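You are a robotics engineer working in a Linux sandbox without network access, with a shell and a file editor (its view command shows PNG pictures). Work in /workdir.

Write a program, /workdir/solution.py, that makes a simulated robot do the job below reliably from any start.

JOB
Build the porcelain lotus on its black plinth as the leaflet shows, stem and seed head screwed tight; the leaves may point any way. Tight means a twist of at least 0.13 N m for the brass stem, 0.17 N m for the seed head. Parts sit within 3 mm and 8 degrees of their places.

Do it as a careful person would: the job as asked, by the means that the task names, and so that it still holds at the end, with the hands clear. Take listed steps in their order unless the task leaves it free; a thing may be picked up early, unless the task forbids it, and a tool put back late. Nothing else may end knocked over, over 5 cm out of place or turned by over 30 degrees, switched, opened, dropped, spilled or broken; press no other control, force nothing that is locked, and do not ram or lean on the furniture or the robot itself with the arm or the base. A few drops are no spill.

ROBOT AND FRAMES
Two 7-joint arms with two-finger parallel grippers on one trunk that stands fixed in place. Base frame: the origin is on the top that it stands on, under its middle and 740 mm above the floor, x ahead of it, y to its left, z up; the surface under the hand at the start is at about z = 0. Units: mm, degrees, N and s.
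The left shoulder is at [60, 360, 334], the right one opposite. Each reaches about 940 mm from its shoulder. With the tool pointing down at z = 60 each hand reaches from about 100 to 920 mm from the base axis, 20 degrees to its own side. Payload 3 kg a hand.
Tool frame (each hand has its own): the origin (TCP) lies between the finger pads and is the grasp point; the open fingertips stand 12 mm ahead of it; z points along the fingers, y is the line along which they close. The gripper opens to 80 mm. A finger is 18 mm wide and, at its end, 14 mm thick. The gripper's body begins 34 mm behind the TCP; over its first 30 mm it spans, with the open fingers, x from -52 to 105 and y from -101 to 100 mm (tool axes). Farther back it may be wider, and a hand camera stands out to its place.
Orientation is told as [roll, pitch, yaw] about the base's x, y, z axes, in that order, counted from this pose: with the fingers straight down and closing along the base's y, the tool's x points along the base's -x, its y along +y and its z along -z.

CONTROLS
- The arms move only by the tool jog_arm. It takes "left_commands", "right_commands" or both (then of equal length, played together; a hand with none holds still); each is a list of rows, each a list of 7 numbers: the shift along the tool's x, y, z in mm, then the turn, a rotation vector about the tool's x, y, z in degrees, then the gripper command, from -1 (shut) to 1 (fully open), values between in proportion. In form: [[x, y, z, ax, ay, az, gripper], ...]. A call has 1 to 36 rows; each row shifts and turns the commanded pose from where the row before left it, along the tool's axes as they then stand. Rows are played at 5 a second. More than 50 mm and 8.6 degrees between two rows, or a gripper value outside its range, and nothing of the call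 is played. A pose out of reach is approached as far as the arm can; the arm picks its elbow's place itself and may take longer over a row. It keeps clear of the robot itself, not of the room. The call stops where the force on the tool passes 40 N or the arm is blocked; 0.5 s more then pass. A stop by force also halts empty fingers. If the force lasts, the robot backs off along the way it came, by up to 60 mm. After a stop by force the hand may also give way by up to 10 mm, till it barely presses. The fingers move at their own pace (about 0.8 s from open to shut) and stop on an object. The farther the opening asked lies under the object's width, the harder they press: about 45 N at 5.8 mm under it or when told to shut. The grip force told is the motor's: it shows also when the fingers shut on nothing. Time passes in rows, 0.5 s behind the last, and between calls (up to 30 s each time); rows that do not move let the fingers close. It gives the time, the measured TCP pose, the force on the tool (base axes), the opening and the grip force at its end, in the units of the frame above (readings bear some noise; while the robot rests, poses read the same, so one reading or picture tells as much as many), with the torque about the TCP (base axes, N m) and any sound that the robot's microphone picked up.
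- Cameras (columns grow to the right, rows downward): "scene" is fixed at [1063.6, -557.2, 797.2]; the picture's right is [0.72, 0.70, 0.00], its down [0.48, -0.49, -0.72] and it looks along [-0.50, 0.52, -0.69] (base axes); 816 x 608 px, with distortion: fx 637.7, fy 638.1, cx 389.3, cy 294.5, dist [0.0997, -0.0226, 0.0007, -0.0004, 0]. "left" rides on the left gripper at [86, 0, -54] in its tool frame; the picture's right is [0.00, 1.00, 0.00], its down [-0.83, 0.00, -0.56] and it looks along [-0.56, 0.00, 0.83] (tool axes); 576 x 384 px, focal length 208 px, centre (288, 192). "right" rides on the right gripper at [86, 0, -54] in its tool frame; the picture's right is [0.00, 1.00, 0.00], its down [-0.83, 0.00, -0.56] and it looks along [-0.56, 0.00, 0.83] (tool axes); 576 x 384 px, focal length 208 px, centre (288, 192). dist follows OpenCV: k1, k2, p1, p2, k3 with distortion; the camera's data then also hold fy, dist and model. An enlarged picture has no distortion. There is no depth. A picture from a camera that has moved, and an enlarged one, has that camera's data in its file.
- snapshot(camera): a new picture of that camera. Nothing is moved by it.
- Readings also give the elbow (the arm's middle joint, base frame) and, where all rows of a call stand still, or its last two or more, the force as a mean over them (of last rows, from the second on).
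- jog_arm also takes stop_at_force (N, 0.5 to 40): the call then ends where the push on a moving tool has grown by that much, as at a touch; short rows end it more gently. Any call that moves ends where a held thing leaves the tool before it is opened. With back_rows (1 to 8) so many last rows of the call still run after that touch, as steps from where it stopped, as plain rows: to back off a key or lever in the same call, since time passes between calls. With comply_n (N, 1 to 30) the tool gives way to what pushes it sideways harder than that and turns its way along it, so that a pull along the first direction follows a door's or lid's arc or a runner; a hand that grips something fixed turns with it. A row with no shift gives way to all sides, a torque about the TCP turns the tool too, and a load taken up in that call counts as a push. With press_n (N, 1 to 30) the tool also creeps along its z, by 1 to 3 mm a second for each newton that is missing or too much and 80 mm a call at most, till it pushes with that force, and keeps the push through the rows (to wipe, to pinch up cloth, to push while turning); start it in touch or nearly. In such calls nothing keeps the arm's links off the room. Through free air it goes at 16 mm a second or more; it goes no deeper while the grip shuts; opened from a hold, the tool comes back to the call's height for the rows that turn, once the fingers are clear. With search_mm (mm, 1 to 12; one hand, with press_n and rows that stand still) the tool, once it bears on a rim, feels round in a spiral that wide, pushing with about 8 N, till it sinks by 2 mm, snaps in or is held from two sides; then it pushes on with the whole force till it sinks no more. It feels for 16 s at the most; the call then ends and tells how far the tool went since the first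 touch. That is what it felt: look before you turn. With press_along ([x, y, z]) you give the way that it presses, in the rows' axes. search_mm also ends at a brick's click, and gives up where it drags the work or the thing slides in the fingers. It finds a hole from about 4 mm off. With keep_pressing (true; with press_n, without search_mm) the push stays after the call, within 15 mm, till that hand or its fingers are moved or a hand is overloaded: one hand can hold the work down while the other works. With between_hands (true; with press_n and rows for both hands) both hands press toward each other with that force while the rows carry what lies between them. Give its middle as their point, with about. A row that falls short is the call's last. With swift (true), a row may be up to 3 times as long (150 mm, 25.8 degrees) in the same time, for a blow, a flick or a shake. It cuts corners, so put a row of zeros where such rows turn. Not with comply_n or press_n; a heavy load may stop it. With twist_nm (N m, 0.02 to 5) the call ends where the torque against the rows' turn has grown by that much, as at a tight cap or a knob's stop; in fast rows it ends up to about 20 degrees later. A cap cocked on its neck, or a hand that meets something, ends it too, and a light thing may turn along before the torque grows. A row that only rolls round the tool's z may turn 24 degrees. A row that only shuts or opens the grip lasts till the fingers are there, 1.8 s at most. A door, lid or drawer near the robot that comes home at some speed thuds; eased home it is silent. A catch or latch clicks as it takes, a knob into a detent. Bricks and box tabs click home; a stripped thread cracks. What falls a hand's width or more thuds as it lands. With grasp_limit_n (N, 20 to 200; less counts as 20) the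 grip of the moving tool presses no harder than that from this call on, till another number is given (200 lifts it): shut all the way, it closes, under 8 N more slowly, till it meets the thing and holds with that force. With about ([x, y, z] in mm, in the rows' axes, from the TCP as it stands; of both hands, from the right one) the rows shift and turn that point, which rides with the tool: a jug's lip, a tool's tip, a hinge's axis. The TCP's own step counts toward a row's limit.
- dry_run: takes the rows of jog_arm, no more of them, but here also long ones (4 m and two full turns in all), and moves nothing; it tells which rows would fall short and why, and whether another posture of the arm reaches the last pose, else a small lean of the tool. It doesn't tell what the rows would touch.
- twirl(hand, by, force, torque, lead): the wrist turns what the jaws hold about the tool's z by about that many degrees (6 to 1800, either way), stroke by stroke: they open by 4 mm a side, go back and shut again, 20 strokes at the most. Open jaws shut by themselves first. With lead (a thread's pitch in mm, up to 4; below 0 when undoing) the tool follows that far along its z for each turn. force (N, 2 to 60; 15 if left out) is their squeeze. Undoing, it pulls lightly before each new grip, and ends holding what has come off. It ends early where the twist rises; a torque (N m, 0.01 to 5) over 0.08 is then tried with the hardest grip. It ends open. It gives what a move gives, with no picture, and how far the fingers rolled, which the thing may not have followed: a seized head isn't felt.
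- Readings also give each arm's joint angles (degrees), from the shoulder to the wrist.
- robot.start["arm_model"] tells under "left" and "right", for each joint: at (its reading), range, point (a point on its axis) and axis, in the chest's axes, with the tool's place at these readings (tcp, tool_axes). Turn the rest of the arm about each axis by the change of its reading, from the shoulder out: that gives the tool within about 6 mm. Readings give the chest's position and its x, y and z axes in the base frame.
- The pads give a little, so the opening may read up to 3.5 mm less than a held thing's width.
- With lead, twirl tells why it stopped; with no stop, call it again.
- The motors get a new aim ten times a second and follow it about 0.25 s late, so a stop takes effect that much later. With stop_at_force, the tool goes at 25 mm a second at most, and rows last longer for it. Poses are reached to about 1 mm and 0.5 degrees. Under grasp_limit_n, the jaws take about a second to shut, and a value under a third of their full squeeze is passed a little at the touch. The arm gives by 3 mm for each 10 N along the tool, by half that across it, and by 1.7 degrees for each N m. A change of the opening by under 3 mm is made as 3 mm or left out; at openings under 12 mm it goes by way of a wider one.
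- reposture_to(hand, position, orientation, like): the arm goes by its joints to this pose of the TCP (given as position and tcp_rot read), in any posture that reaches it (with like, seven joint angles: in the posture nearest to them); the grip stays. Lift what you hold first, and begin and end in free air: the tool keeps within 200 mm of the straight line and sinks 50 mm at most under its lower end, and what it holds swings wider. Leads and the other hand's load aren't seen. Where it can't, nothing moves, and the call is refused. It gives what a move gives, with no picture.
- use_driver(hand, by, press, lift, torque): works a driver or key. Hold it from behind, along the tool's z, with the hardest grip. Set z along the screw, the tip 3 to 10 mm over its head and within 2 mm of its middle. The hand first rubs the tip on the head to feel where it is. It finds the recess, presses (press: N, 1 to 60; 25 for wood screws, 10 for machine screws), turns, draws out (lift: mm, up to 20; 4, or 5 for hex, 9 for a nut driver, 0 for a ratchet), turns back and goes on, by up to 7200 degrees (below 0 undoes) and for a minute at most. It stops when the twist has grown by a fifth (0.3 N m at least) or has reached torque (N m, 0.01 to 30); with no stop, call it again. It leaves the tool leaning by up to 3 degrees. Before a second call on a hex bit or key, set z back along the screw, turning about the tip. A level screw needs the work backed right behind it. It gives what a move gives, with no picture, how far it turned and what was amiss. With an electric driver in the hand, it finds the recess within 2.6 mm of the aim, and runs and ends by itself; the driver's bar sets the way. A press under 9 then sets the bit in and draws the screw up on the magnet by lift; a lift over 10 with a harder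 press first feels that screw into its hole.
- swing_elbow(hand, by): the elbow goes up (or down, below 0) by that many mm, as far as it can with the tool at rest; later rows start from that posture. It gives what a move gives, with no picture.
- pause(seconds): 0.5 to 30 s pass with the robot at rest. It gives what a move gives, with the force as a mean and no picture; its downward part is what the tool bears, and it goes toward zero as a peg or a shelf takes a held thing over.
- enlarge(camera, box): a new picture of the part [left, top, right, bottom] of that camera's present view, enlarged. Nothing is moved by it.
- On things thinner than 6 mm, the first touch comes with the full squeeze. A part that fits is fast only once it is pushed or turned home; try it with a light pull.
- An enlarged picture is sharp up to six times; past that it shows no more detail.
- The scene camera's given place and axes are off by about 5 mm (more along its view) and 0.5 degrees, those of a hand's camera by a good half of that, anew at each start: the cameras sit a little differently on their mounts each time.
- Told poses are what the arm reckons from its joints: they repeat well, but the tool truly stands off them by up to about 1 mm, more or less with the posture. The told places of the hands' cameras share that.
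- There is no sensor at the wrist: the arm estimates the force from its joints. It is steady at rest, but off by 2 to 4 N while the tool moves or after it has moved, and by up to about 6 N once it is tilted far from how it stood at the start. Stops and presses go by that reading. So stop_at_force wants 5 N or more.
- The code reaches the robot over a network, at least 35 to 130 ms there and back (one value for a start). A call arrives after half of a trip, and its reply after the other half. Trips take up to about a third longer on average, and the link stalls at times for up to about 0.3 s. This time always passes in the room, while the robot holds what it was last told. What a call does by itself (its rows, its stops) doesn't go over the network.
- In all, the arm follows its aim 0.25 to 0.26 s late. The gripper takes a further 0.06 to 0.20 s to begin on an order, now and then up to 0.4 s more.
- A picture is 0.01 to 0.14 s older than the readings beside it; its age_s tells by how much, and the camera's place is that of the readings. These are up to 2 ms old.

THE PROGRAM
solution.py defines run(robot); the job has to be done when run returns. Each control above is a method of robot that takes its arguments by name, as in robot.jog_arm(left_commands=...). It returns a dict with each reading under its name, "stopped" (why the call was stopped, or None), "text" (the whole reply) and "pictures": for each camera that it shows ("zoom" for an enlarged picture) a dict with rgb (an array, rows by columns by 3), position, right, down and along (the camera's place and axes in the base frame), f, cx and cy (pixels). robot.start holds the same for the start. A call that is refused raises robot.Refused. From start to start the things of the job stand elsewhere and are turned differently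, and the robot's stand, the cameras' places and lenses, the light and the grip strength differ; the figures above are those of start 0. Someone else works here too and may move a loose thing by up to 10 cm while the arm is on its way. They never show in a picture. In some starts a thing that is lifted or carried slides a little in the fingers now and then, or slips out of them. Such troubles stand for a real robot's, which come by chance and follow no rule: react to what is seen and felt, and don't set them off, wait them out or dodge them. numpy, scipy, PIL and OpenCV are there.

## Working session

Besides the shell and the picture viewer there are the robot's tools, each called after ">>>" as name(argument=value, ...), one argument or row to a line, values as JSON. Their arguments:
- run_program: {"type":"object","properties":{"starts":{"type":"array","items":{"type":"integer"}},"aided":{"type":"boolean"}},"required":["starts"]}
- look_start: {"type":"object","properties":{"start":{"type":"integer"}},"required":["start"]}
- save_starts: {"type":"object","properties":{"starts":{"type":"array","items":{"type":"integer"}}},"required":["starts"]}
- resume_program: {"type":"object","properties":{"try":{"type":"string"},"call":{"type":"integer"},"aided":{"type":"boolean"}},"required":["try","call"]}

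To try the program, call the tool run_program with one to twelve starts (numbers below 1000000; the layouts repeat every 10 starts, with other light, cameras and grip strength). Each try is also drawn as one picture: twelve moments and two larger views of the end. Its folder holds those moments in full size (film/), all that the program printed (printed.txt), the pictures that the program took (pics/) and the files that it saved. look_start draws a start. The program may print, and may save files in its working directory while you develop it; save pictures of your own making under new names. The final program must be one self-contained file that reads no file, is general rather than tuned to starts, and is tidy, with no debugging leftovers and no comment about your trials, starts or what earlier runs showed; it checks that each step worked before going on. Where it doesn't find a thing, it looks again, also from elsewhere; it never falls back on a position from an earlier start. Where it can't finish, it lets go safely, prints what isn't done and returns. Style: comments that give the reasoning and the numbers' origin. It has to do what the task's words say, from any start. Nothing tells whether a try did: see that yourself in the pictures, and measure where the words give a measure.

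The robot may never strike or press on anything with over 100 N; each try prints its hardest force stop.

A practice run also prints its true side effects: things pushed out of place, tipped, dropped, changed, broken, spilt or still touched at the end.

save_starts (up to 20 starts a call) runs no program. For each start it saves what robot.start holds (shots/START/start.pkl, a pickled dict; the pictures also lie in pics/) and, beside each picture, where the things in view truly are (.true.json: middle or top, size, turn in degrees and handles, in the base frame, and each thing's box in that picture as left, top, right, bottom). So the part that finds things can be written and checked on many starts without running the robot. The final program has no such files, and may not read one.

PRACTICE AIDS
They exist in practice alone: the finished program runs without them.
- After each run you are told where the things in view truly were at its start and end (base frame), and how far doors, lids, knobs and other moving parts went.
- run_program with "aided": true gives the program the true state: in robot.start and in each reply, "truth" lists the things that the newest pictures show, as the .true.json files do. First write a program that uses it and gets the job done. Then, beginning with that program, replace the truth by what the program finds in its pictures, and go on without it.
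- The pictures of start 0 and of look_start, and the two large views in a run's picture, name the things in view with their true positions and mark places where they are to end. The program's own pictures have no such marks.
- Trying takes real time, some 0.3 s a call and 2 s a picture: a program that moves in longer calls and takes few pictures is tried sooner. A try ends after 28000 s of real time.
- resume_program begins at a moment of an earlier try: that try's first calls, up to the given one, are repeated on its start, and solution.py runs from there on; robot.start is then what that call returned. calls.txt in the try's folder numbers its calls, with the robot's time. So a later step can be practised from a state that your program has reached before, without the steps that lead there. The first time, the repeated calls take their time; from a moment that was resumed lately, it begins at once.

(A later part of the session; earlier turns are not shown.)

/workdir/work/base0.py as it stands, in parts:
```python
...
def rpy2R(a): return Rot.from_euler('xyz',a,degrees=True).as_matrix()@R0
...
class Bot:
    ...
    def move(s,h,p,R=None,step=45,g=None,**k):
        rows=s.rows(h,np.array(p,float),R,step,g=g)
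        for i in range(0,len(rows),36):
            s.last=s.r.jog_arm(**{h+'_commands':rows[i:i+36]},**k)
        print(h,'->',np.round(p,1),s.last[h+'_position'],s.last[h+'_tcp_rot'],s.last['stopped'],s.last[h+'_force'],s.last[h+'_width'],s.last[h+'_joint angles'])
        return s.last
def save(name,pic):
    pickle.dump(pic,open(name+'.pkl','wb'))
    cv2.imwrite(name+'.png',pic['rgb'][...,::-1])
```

>>> run_program(
  starts=[4],
  aided=true,
)

```text
start 4: the program ran to its end; ended at 7 s after 12 calls; force stops 0; side effects: none; picture: runs/003_start4/film.png
truly, at the start (base frame, mm): lotus plinth middle [470.0, -10.0, 21.0], turned 90.0 degrees; stem bead middle [620.0, -220.0, 19.0], turned 90.0 degrees; large lotus leaf middle [608.0, -327.0, 17.0], turned -92.0 degrees; stem bead middle [555.0, -220.0, 19.0], turned 90.0 degrees; small lotus leaf middle [512.0, -321.0, 17.0], turned -86.0 degrees; stem bead middle [490.0, -220.0, 19.0], turned 90.0 degrees; sepal ring middle [425.0, -383.0, 16.0], turned -69.0 degrees; widest petal ring middle [400.0, 373.0, 32.0], turned -63.0 degrees; wide petal ring middle [615.0, 249.0, 30.0], turned 103.0 degrees; narrow petal ring middle [544.0, 456.0, 16.0], turned 98.0 degrees; smallest petal ring middle [497.0, 223.0, 22.0], turned 93.0 degrees; brass stem middle [395.0, -230.0, 101.0], turned 180.0 degrees; seed head middle [402.0, 219.0, 23.0], turned -177.0 degrees; petal board middle [513.0, 299.0, 5.0], turned 93.0 degrees; stem board middle [495.0, -300.0, 10.0], turned 90.0 degrees; lotus leaflet middle [174.0, 17.0, 133.0], turned 90.0 degrees
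truly, at the end (base frame, mm): lotus plinth middle [470.0, -10.0, 21.0], turned 90.0 degrees; stem bead middle [620.0, -220.0, 19.0], turned 90.0 degrees; large lotus leaf middle [608.0, -327.0, 17.0], turned -92.0 degrees; stem bead middle [555.0, -220.0, 19.0], turned 90.0 degrees; small lotus leaf middle [512.0, -321.0, 17.0], turned -86.0 degrees; stem bead middle [490.0, -220.0, 19.0], turned 90.0 degrees; sepal ring middle [425.0, -383.0, 16.0], turned -69.0 degrees; widest petal ring middle [400.0, 373.0, 32.0], turned -63.0 degrees; wide petal ring middle [615.0, 249.0, 30.0], turned 103.0 degrees; narrow petal ring middle [544.0, 456.0, 16.0], turned 98.0 degrees; smallest petal ring middle [497.0, 223.0, 22.0], turned 93.0 degrees; brass stem middle [395.0, -230.0, 101.0], turned 180.0 degrees; seed head middle [402.0, 219.0, 23.0], turned -177.0 degrees; lotus leaflet middle [174.0, 17.0, 133.0], turned 90.0 degrees; petal board middle [513.0, 299.0, 5.0], turned 93.0 degrees; stem board middle [495.0, -300.0, 10.0], turned 90.0 degrees
chest axes: [[1.0, -0.0002, 0.0], [0.0002, 1.0, 0.0], [0.0, 0.0, 1.0]] dict_keys(['stopped', 'text', 'clock', 'left_position', 'left_tcp_rot', 'left_force', 'left_ft_torque', 'left_width', 'left_grasp_force', 'left_joint angles', 'left_elbow', 'right_position', 'right_tcp_rot', 'right_force', 'right_ft_torque', 'right_width', 'right_grasp_force', 'right_joint angles', 'right_elbow', "right joints allow a turn about the tool's z of", 'chest position', 'chest axes', 'truth', 'pictures']) []
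2.26 times; it has an f, cx and cy of its own dict_keys(['stopped', 'text', '2.26 times; it has an f, cx and cy of its own', 'truth', 'pictures'])
{'position': array([1021.7, -747.8,  477. ]), 'right': array([0.8195, 0.5731, 0.    ]), 'down': array([ 0.2262, -0.3234, -0.9188]), 'along': array([-0.5266,  0.753 , -0.3947]), 'f': 1607.6, 'cx': 782.1, 'cy': 413.2, 'age_s': 0.072} (606, 816, 3)
left -> [480 100 330] [479.7, 100.2, 330.0] [0.2, 0.0, 0.0] None [0.3, 1.9, -0.4] 80.0 [4.8, -9.9, 26.0, 129.0, 4.8, 60.1, 28.1]
left -> [480  17 250] [480.4, 16.5, 249.9] [0.0, 45.1, 0.2] None [2.4, 0.4, 0.6] 80.0 [8.6, 30.5, 27.0, 92.9, 12.1, 96.9, 34.4]
taken
left -> [430  17 200] [430.7, 17.3, 200.1] [-2.9, 79.9, -2.9] None [3.9, 0.1, 2.2] 80.0 [7.7, 50.2, 27.6, 83.8, 22.8, 117.6, 37.3]
{'position': array([469.1,  18. , 295.1]), 'right': array([ 0.003 ,  1.    , -0.0094]), 'down': array([ 0.6981, -0.0088, -0.716 ]), 'along': array([-0.716 , -0.0045, -0.6981]), 'f': 398.8, 'cx': 284.2, 'cy': 253.4, 'age_s': 0.027} (384, 576, 3)
{'position': array([469.,  18., 295.]), 'right': array([ 0.003 ,  1.    , -0.0093]), 'down': array([ 0.6982, -0.0087, -0.7159]), 'along': array([-0.7159, -0.0044, -0.6982]), 'f': 797.6, 'cx': 568.3, 'cy': 506.9, 'age_s': 0.03} (384, 576, 3)
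{'position': array([469. ,  18. , 294.9]), 'right': array([ 0.0029,  1.    , -0.0092]), 'down': array([ 0.6983, -0.0086, -0.7158]), 'along': array([-0.7158, -0.0044, -0.6983]), 'f': 797.6, 'cx': -7.7, 'cy': 506.9, 'age_s': 0.033} (384, 576, 3)
{'position': array([469. ,  18. , 294.9]), 'right': array([ 0.0029,  1.    , -0.0091]), 'down': array([ 0.6984, -0.0085, -0.7157]), 'along': array([-0.7158, -0.0043, -0.6983]), 'f': 797.6, 'cx': 568.3, 'cy': 122.9, 'age_s': 0.036} (384, 576, 3)
{'position': array([469. ,  18. , 294.9]), 'right': array([ 0.0029,  1.    , -0.009 ]), 'down': array([ 0.6984, -0.0085, -0.7157]), 'along': array([-0.7157, -0.0043, -0.6984]), 'f': 797.6, 'cx': -7.7, 'cy': 122.9, 'age_s': 0.029} (384, 576, 3)
```

```bash
cd /workdir; ls -R runs/003_start4; cat runs/003_start4/printed.txt | head -40; cat runs/003_start4/calls.txt; ls
```

```text
runs/003_start4:
calls.txt
film
film.png
l1.pkl
l1.png
l2.pkl
l2.png
leaf_scene.pkl
leaf_scene.png
pics
printed.txt
solution.py
z0.pkl
z0.png
z1.pkl
z1.png
z2.pkl
z2.png
z3.pkl
z3.png
z4.pkl
z4.png

runs/003_start4/film:
00_0s.png
01_0s.png
02_0s.png
03_7s.png
04_7s.png
05_7s.png
06_7s.png
07_7s.png
08_7s.png
09_7s.png
10_7s.png
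11_7s.png

runs/003_start4/pics:
000_left.json
000_left.png
000_right.json
000_right.png
000_scene.json
000_scene.png
002_zoom.json
002_zoom.png
005_left.json
005_left.png
008_left.json
008_left.png
009_zoom.json
009_zoom.png
010_zoom.json
010_zoom.png
011_zoom.json
011_zoom.png
012_zoom.json
012_zoom.png
013_zoom.json
013_zoom.png
right -> [ 450 -450  400] [449.7, -449.6, 399.7] [0.0, 0.0, 0.0] None [-1.1, -0.7, 2.1] 80.0 [-3.6, -28.8, -8.0, 137.1, -4.0, 71.5, -9.3]
clock: 1.9
left_position: [473.9, 219.8, 308.7]
left_tcp_rot: [0.0, 0.0, -0.1]
left_force: [2.8, 0.9, -1.4]
left_ft_torque: [-0.03, 0.17, -0.02]
left_width: 80.0
left_grasp_force: 0.1
left_joint angles: [0.6, -18.3, 17.4, 141.2, 6.5, 56.5, 13.5]
left_elbow: [34.9, 335.9, 659.0]
right_position: [449.7, -449.6, 399.7]
right_tcp_rot: [0.0, 0.0, 0.0]
right_force: [-1.1, -0.7, 2.1]
right_ft_torque: [0.24, 0.04, -0.06]
right_width: 80.0
right_grasp_force: 0.0
right_joint angles: [-3.6, -28.8, -8.0, 137.1, -4.0, 71.5, -9.3]
right_elbow: [-21.0, -366.1, 649.9]
right joints allow a turn about the tool's z of: [190.0, -250.0]
chest position: [0.2, -0.2, 333.9]
chest axes: [[1.0, -0.0002, 0.0], [0.0002, 1.0, 0.0], [0.0, 0.0, 1.0]] dict_keys(['stopped', 'text', 'clock', 'left_position', 'left_tcp_rot', 'left_force', 'left_ft_torque', 'left_width', 'left_grasp_force', 'left_joint angles', 'left_elbow', 'right_position', 'right_tcp_rot', 'right_force', 'right_ft_torque', 'right_width', 'right_grasp_force', 'right_joint angles', 'right_elbow', "right joints allow a turn about the tool's z of", 'chest position', 'chest axes', 'truth', 'pictures']) []
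2.26 times; it has an f, cx and cy of its own dict_keys(['stopped', 'text', '2.26 times; it has an f, cx and cy of its own', 'truth', 'pictures'])
{'position': array([1021.7, -747.8,  477. ]), 'right': array([0.8195, 0.5731, 0.    ]), 'down': array([ 0.2262, -0.3234, -0.9188]), 'along': array([-0.5266,  0.753 , -0.3947]), 'f': 1607.6, 'cx': 782.1, 'cy': 413.2, 'age_s': 0.072} (606, 816, 3)
left -> [480 100 330] [479.7, 100.2, 330.0] [0.2, 0.0, 0.0] None [0.3, 1.9, -0.4] 80.0 [4.8, -9.9, 26.0, 129.0, 4.8, 60.1, 28.1]
left -> [480  17 250] [480.4, 16.5, 249.9] [0.0, 45.1, 0.2] None [2.4, 0.4, 0.6] 80.0 [8.6, 30.5, 27.0, 92.9, 12.1, 96.9, 34.4]
taken
left -> [430  17 200] [430.7, 17.3, 200.1] [-2.9, 79.9, -2.9] None [3.9, 0.1, 2.2] 80.0 [7.7, 50.2, 27.6, 83.8, 22.8, 117.6, 37.3]
{'position': array([469.1,  18. , 295.1]), 'right': array([ 0.003 ,  1.    , -0.0094]), 'down': array([ 0.6981, -0.0088, -0.716 ]), 'along': array([-0.716 , -0.0045, -0.6981]), 'f': 398.8, 'cx': 284.2, 'cy': 253.4, 'age_s': 0.027} (384, 576, 3)
{'position': array([469.,  18., 295.]), 'right': array([ 0.003 ,  1.    , -0.0093]), 'down': array([ 0.6982, -0.0087, -0.7159]), 'along': array([-0.7159, -0.0044, -0.6982]), 'f': 797.6, 'cx': 568.3, 'cy': 506.9, 'age_s': 0.03} (384, 576, 3)
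{'position': array([469. ,  18. , 294.9]), 'right': array([ 0.0029,  1.    , -0.0092]), 'down': array([ 0.6983, -0.0086, -0.7158]), 'along': array([-0.7158, -0.0044, -0.6983]), 'f': 797.6, 'cx': -7.7, 'cy': 506.9, 'age_s': 0.033} (384, 576, 3)
{'position': array([469. ,  18. , 294.9]), 'right': array([ 0.0029,  1.    , -0.0091]), 'down': array([ 0.6984, -0.0085, -0.7157]), 'along': array([-0.7158, -0.0043, -0.6983]), 'f': 797.6, 'cx': 568.3, 'cy': 122.9, 'age_s': 0.036} (384, 576, 3)
{'position': array([469. ,  18. , 294.9]), 'right': array([ 0.0029,  1.    , -0.009 ]), 'down': array([ 0.6984, -0.0085, -0.7157]), 'along': array([-0.7157, -0.0043, -0.6984]), 'f': 797.6, 'cx': -7.7, 'cy': 122.9, 'age_s': 0.029} (384, 576, 3)
1 1.9 s jog_arm
2 2.0 s enlarge
3 3.1 s jog_arm
4 4.9 s jog_arm
5 5.0 s snapshot
6 6.5 s jog_arm
7 6.6 s snapshot
8 6.7 s enlarge
9 6.7 s enlarge
10 6.8 s enlarge
11 6.9 s enlarge
12 6.9 s enlarge
pics
runs
shots
solution.py
start0
work
```

View /workdir/runs/003_start4/leaf_scene.png

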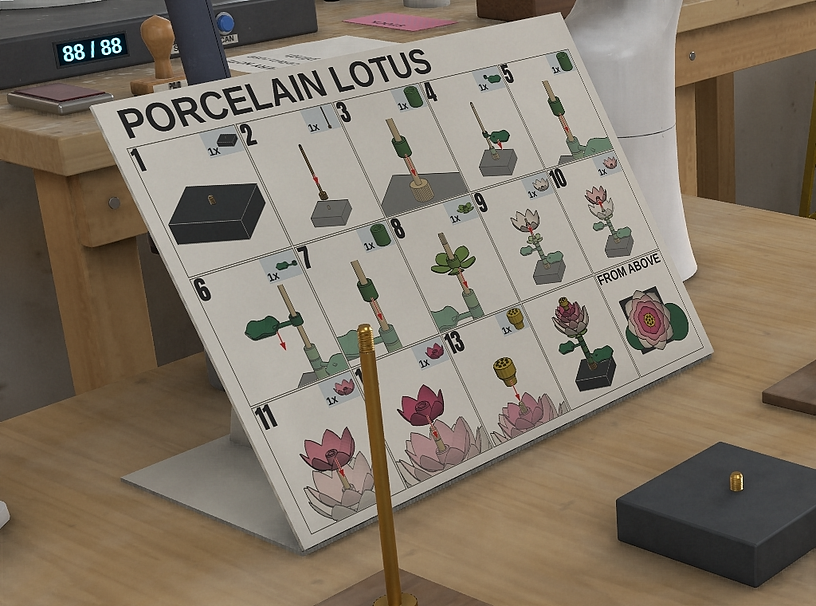

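```bash
cd /workdir/runs/003_start4; python3 -c "
import cv2, numpy as np
z=[cv2.imread(f'z{i}.png') for i in range(5)]
m=np.vstack([np.hstack(z[1:3]),np.hstack(z[3:5])])
cv2.imwrite('../../work/leaf.png',cv2.resize(m[::-1,::-1],None,fx=1.4,fy=1.4,interpolation=cv2.INTER_CUBIC))
"
```

```text
(no output)
```

View /workdir/work/leaf.png

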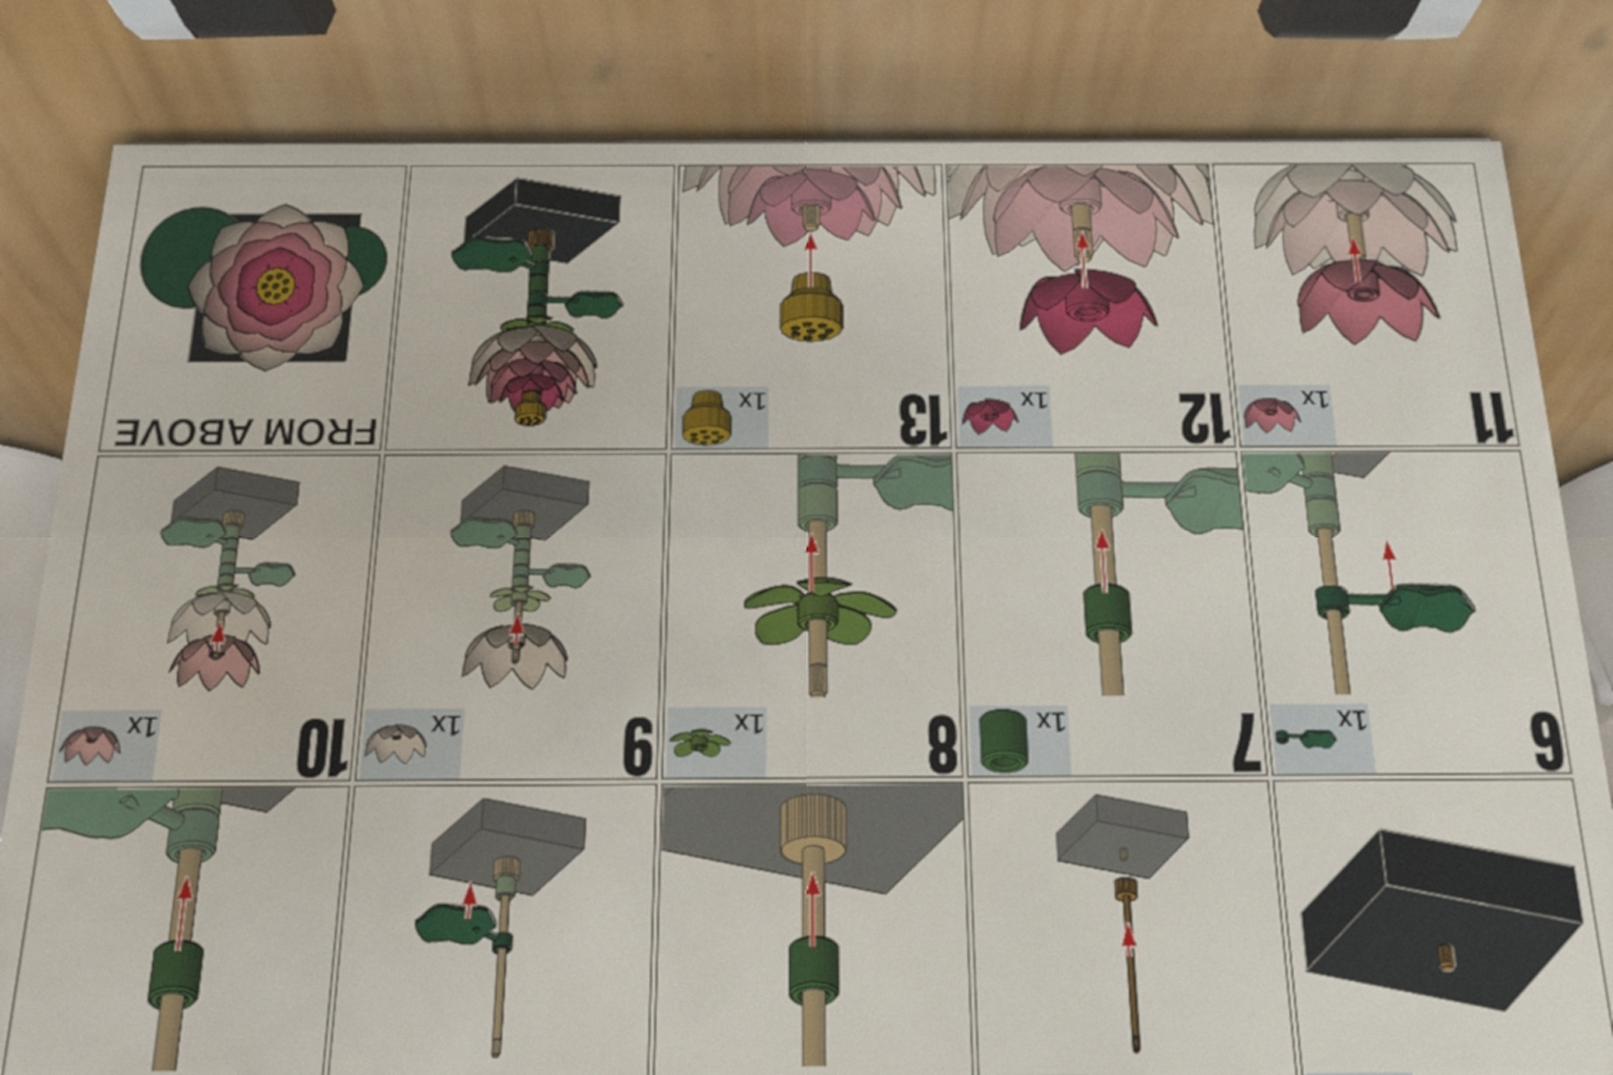

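```bash
cd /workdir; cat work/base0.py > solution.py; cat >> solution.py <<'EOF'
def proj(c,P):
    d=np.array(P,float)-c['position']; z=d@c['along']
    x,y=d@c['right']/z,d@c['down']/z
    if 'dist' in c:
        k=c['dist']; r2=x*x+y*y; s=1+k[0]*r2+k[1]*r2*r2; x*=s;y*=s
    return np.array([c['cx']+c['f']*x,c['cy']+c['f']*y]),z
def zoom(robot,cam,c,P,mm,name):
    (u,v),z=proj(c,P); H,W=c['rgb'].shape[:2]
    w=max(W/12,mm/2*c['f']/z); h=w*H/W
    u=np.clip(u,w,W-w); v=np.clip(v,h,H-h)
    r=robot.enlarge(camera=cam,box=[int(u-w),int(v-h),int(u+w),int(v+h)]); save(name,r['pictures']['zoom'])
def run(robot):
    b=Bot(robot)
    T={t['name']:t for t in robot.start['truth']} if isinstance(robot.start['truth'],list) else robot.start['truth']
    print(robot.start['truth'])
    sc=robot.start['pictures']['scene']
    b.move('right',[450,-450,400],rpy2R([0,0,0]))
    for n,t in T.items():
        if 'board' in n or 'leaflet' in n: continue
        zoom(robot,'scene',sc,t['centre'],max(t['size'])*1.4,'s_'+n.replace(' ','_'))
    zoom(robot,'scene',sc,[395,-230,185],30,'s_top')
    zoom(robot,'scene',sc,[395,-230,20],30,'s_foot')
    b.move('left',[480,100,330],rpy2R([0,0,0]))
    b.move('left',[480,100,250],rpy2R([0,45,0]))
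    b.move('left',[350,150,110],rpy2R([0,80,0]))
    c=robot.snapshot(camera='left')['pictures']['left']; save('l2',c)
    zoom(robot,'left',c,[245,185,45],130,'above')
    zoom(robot,'left',c,[245,100,45],130,'final')
    b.move('left',[480,100,250],rpy2R([0,45,0]))
    b.move('left',[480,200,250],rpy2R([0,0,0]))
    for n,t in T.items():
        if not ('ring' in n or 'seed' in n) or 'sepal' in n: continue
        P=np.array(t['centre'])
        b.move('left',[P[0]+86,P[1],130],rpy2R([0,0,0]))
        c=robot.snapshot(camera='left')['pictures']['left']; save('lf_'+n.replace(' ','_'),c)
        zoom(robot,'left',c,P,max(t['size'])*1.7,'l_'+n.replace(' ','_'))
    b.move('left',[450,350,300],rpy2R([0,0,0]))
    b.move('right',[650,-400,300],rpy2R([0,0,0]))
    for n in ['large lotus leaf','small lotus leaf','stem bead','sepal ring']:
        P=np.array(T[n]['centre'])
        b.move('right',[max(P[0]+60,540),P[1],100],rpy2R([0,0,0]))
        c=robot.snapshot(camera='right')['pictures']['right']; save('rf_'+n.replace(' ','_'),c)
        zoom(robot,'right',c,P,max(T[n]['size'])*1.7,'r_'+n.replace(' ','_'))
    b.move('right',[600,-300,250],rpy2R([0,0,0]))
    b.move('right',[600,-200,150],rpy2R([0,0,35]),g=-0.55)
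    zoom(robot,'scene',sc,[600,-200,230],400,'grip_side')
    b.move('right',[600,-200,150],rpy2R([0,0,-55]))
    zoom(robot,'scene',sc,[600,-200,230],400,'grip_front')
    b.move('right',[600,-200,150],rpy2R([0,0,125]))
    zoom(robot,'scene',sc,[600,-200,230],400,'grip_back')
    zoom(robot,'scene',sc,[600,-200,160],100,'grip_fingers')
EOF
```

```text
(no output)
```

>>> run_program(
  starts=[4],
  aided=true,
)

```text
start 4: the program ran to its end; ended at 41 s after 59 calls; force stops 0; side effects: stem lotus leaflet is still touched; picture: runs/004_start4/film.png
truly, at the start (base frame, mm): lotus plinth middle [470.0, -10.0, 21.0], turned 90.0 degrees; stem bead middle [620.0, -220.0, 19.0], turned 90.0 degrees; large lotus leaf middle [608.0, -327.0, 17.0], turned -92.0 degrees; stem bead middle [555.0, -220.0, 19.0], turned 90.0 degrees; small lotus leaf middle [512.0, -321.0, 17.0], turned -86.0 degrees; stem bead middle [490.0, -220.0, 19.0], turned 90.0 degrees; sepal ring middle [425.0, -383.0, 16.0], turned -69.0 degrees; widest petal ring middle [400.0, 373.0, 32.0], turned -63.0 degrees; wide petal ring middle [615.0, 249.0, 30.0], turned 103.0 degrees; narrow petal ring middle [544.0, 456.0, 16.0], turned 98.0 degrees; smallest petal ring middle [497.0, 223.0, 22.0], turned 93.0 degrees; brass stem middle [395.0, -230.0, 101.0], turned 180.0 degrees; seed head middle [402.0, 219.0, 23.0], turned -177.0 degrees; petal board middle [513.0, 299.0, 5.0], turned 93.0 degrees; stem board middle [495.0, -300.0, 10.0], turned 90.0 degrees; lotus leaflet middle [174.0, 17.0, 133.0], turned 90.0 degrees
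truly, at the end (base frame, mm): lotus plinth middle [470.0, -10.0, 21.0], turned 90.0 degrees; stem bead middle [620.0, -220.0, 19.0], turned 90.0 degrees; large lotus leaf middle [608.0, -327.0, 17.0], turned -92.0 degrees; stem bead middle [555.0, -220.0, 19.0], turned 90.0 degrees; small lotus leaf middle [512.0, -321.0, 17.0], turned -86.0 degrees; stem bead middle [490.0, -220.0, 19.0], turned 90.0 degrees; sepal ring middle [425.0, -383.0, 16.0], turned -69.0 degrees; widest petal ring middle [400.0, 373.0, 32.0], turned -63.0 degrees; wide petal ring middle [615.0, 249.0, 30.0], turned 103.0 degrees; narrow petal ring middle [544.0, 456.0, 16.0], turned 98.0 degrees; smallest petal ring middle [497.0, 223.0, 22.0], turned 93.0 degrees; brass stem middle [395.0, -230.0, 101.0], turned 180.0 degrees; seed head middle [402.0, 219.0, 23.0], turned -177.0 degrees; stem board middle [495.0, -300.0, 10.0], turned 90.0 degrees; petal board middle [513.0, 299.0, 5.0], turned 93.0 degrees
3] None [2.3, -0.6, 2.5] 80.0 [1.7, 40.6, 20.7, 114.2, 15.1, 102.4, 20.2]
left -> [480 100 250] [480.7, 99.5, 250.0] [0.4, 44.9, 0.6] None [2.0, 0.6, 0.0] 80.0 [4.6, 22.8, 22.4, 102.5, 11.3, 96.7, 26.1]
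left -> [480 200 250] [479.8, 201.3, 249.8] [-0.1, 0.2, -0.2] None [1.0, -0.7, -0.8] 80.0 [1.2, -10.9, 19.5, 143.4, 5.2, 47.1, 16.6]
left -> [486. 373. 130.] [486.0, 373.1, 129.9] [0.0, 0.0, 0.1] None [1.0, -1.0, -0.2] 80.0 [-9.3, 2.5, 7.5, 151.6, -0.9, 26.0, -1.0]
left -> [701. 249. 130.] [701.0, 247.9, 131.1] [0.1, 0.0, 0.1] None [0.8, -1.2, -0.8] 80.0 [0.3, 32.5, 10.6, 104.1, -8.3, 44.2, 15.2]
left -> [630. 456. 130.] [631.7, 455.3, 128.6] [0.0, -0.1, -0.1] None [1.9, 0.3, -1.2] 80.0 [-16.6, 22.5, 7.1, 121.1, -4.5, 36.5, -6.5]
left -> [583. 223. 130.] [581.8, 223.9, 130.1] [0.0, -0.1, -0.1] None [2.4, -0.1, 1.0] 80.0 [1.6, 17.3, 12.7, 129.7, -6.8, 33.4, 19.4]
left -> [488. 219. 130.] [487.2, 219.7, 130.0] [0.0, -0.3, 0.0] None [1.8, 1.0, 1.3] 80.0 [2.6, 5.6, 15.1, 147.4, -3.4, 26.8, 20.6]
left -> [450 350 300] [451.7, 350.0, 299.8] [-0.4, 0.1, -0.2] None [3.3, 0.0, 0.6] 80.0 [-5.5, -25.4, 6.6, 149.4, 4.0, 55.9, -1.9]
right -> [ 650 -400  300] [650.4, -400.1, 300.5] [0.0, 0.2, 0.0] None [-2.7, -0.2, 0.5] 80.0 [0.5, 9.3, -4.6, 111.4, 0.8, 59.6, -4.4]
right -> [ 668. -327.  100.] [669.0, -326.8, 99.5] [-0.2, -0.4, -0.1] None [-1.3, -0.4, 2.5] 80.0 [4.9, 29.6, -1.8, 114.4, 1.1, 35.7, 2.6]
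right -> [ 572. -321.  100.] [571.6, -321.4, 100.9] [0.2, -0.3, -0.1] None [0.3, 0.6, -0.2] 80.0 [5.7, 17.6, -1.3, 135.0, 1.4, 27.1, 3.4]
right -> [ 550. -220.  100.] [549.9, -220.5, 99.8] [-0.1, 0.3, 0.2] None [1.4, 0.3, 1.4] 80.0 [14.7, 17.4, 1.1, 135.3, -0.7, 27.6, 16.2]
right -> [ 540. -383.  100.] [539.9, -383.3, 99.7] [0.4, 0.3, 0.0] None [-2.0, -0.4, 0.5] 80.0 [0.3, 14.1, -2.9, 141.0, 2.6, 25.3, -4.9]
right -> [ 600 -300  250] [599.2, -298.6, 249.8] [-0.3, 0.0, 0.0] None [-1.4, -1.3, -0.6] 80.0 [6.6, 4.8, 0.0, 125.5, -0.4, 49.8, 6.9]
right -> [ 600 -200  150] [601.5, -199.4, 149.6] [-0.3, -0.2, 35.2] None [-1.2, -1.5, 0.9] 18.4 [10.0, 18.0, 6.5, 124.4, -3.6, 37.5, -16.1]
right -> [ 600 -200  150] [599.7, -200.3, 149.7] [0.2, 0.0, -55.3] None [-0.7, 0.2, 1.3] 18.4 [22.8, 17.8, -6.3, 124.7, 3.3, 37.5, 69.4]
right -> [ 600 -200  150] [599.9, -196.4, 154.8] [0.1, 0.7, -147.0] stopped in row 14 (right hand): the arm was blocked (upper arm on something outside); the commanded pose is now the measured one [-2.7, -0.7, 0.5] 18.4 [89.9, 80.9, -89.3, 118.4, 82.9, 84.6, 118.9]
```

```bash
cd /workdir; cat > work/mont.py <<'EOF'
import cv2, numpy as np, sys
def mont(files,out,cols=3,w=540):
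    ims=[]
    for f in files:
        im=cv2.imread(f) if isinstance(f,str) else f
        im=cv2.resize(im,(w,int(im.shape[0]*w/im.shape[1])),interpolation=cv2.INTER_AREA if im.shape[1]>w else cv2.INTER_CUBIC)
        if isinstance(f,str): cv2.putText(im,f.split('/')[-1][:-4],(4,14),0,0.5,(0,255,255),1)
        ims.append(im)
    h=max(i.shape[0] for i in ims)
    ims=[np.pad(i,((0,h-i.shape[0]),(0,0),(0,0))) for i in ims]
    while len(ims)%cols: ims.append(np.zeros_like(ims[0]))
    cv2.imwrite(out,np.vstack([np.hstack(ims[i:i+cols]) for i in range(0,len(ims),cols)]))
if __name__=='__main__':
    mont(sys.argv[4:],sys.argv[1],int(sys.argv[2]),int(sys.argv[3]))
EOF
cd runs/004_start4; head -c 1500 printed.txt; python3 ../../work/mont.py ../../work/a.png 3 520 s_*.png;  python3 ../../work/mont.py ../../work/b.png 3 520 l_*.png r_*.png; python3 ../../work/mont.py ../../work/c.png 2 760 above.png final.png grip_side.png grip_front.png
```

```text
[{'name': 'lotus plinth', 'centre': [470.0, -10.0, 21.0], 'size': [110.0, 110.0, 41.0], 'yaw': 90.0, 'tilt': 0, 'foot_top_z': [0.0, 41.0]}, {'name': 'stem bead', 'centre': [620.0, -220.0, 19.0], 'size': [18.0, 18.0, 18.0], 'yaw': 90.0, 'tilt': 0, 'foot_top_z': [10.0, 28.0]}, {'name': 'large lotus leaf', 'centre': [608.0, -327.0, 17.0], 'size': [111.0, 75.0, 14.0], 'yaw': -92.0, 'tilt': 0, 'foot_top_z': [10.0, 24.0]}, {'name': 'stem bead', 'centre': [555.0, -220.0, 19.0], 'size': [18.0, 18.0, 18.0], 'yaw': 90.0, 'tilt': 0, 'foot_top_z': [10.0, 28.0]}, {'name': 'small lotus leaf', 'centre': [512.0, -321.0, 17.0], 'size': [89.0, 54.0, 14.0], 'yaw': -86.0, 'tilt': 0, 'foot_top_z': [10.0, 24.0]}, {'name': 'stem bead', 'centre': [490.0, -220.0, 19.0], 'size': [18.0, 18.0, 18.0], 'yaw': 90.0, 'tilt': 0, 'foot_top_z': [10.0, 28.0]}, {'name':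 'sepal ring', 'centre': [425.0, -383.0, 16.0], 'size': [66.0, 69.0, 12.0], 'yaw': -69.0, 'tilt': 0, 'foot_top_z': [10.0, 22.0]}, {'name': 'widest petal ring', 'centre': [400.0, 373.0, 32.0], 'size': [124.0, 124.0, 43.0], 'yaw': -63.0, 'tilt': 0, 'foot_top_z': [10.0, 53.0]}, {'name': 'wide petal ring', 'centre': [615.0, 249.0, 30.0], 'size': [104.0, 104.0, 39.0], 'yaw': 103.0, 'tilt': 0, 'foot_top_z': [10.0, 49.0]}, {'name': 'narrow petal ring', 'centre': [544.0, 456.0, 16.0], 'size': [78.0, 80.0, 32.0], 'yaw': 98.0, 'tilt': 0, 'foot_top_z': [0.0, 32.0]}, {'name': 'smallest petal ring', 'centre': [497.0, 223.0, 22.0], 'size': [58.0, 53.0, 24.0], '
```

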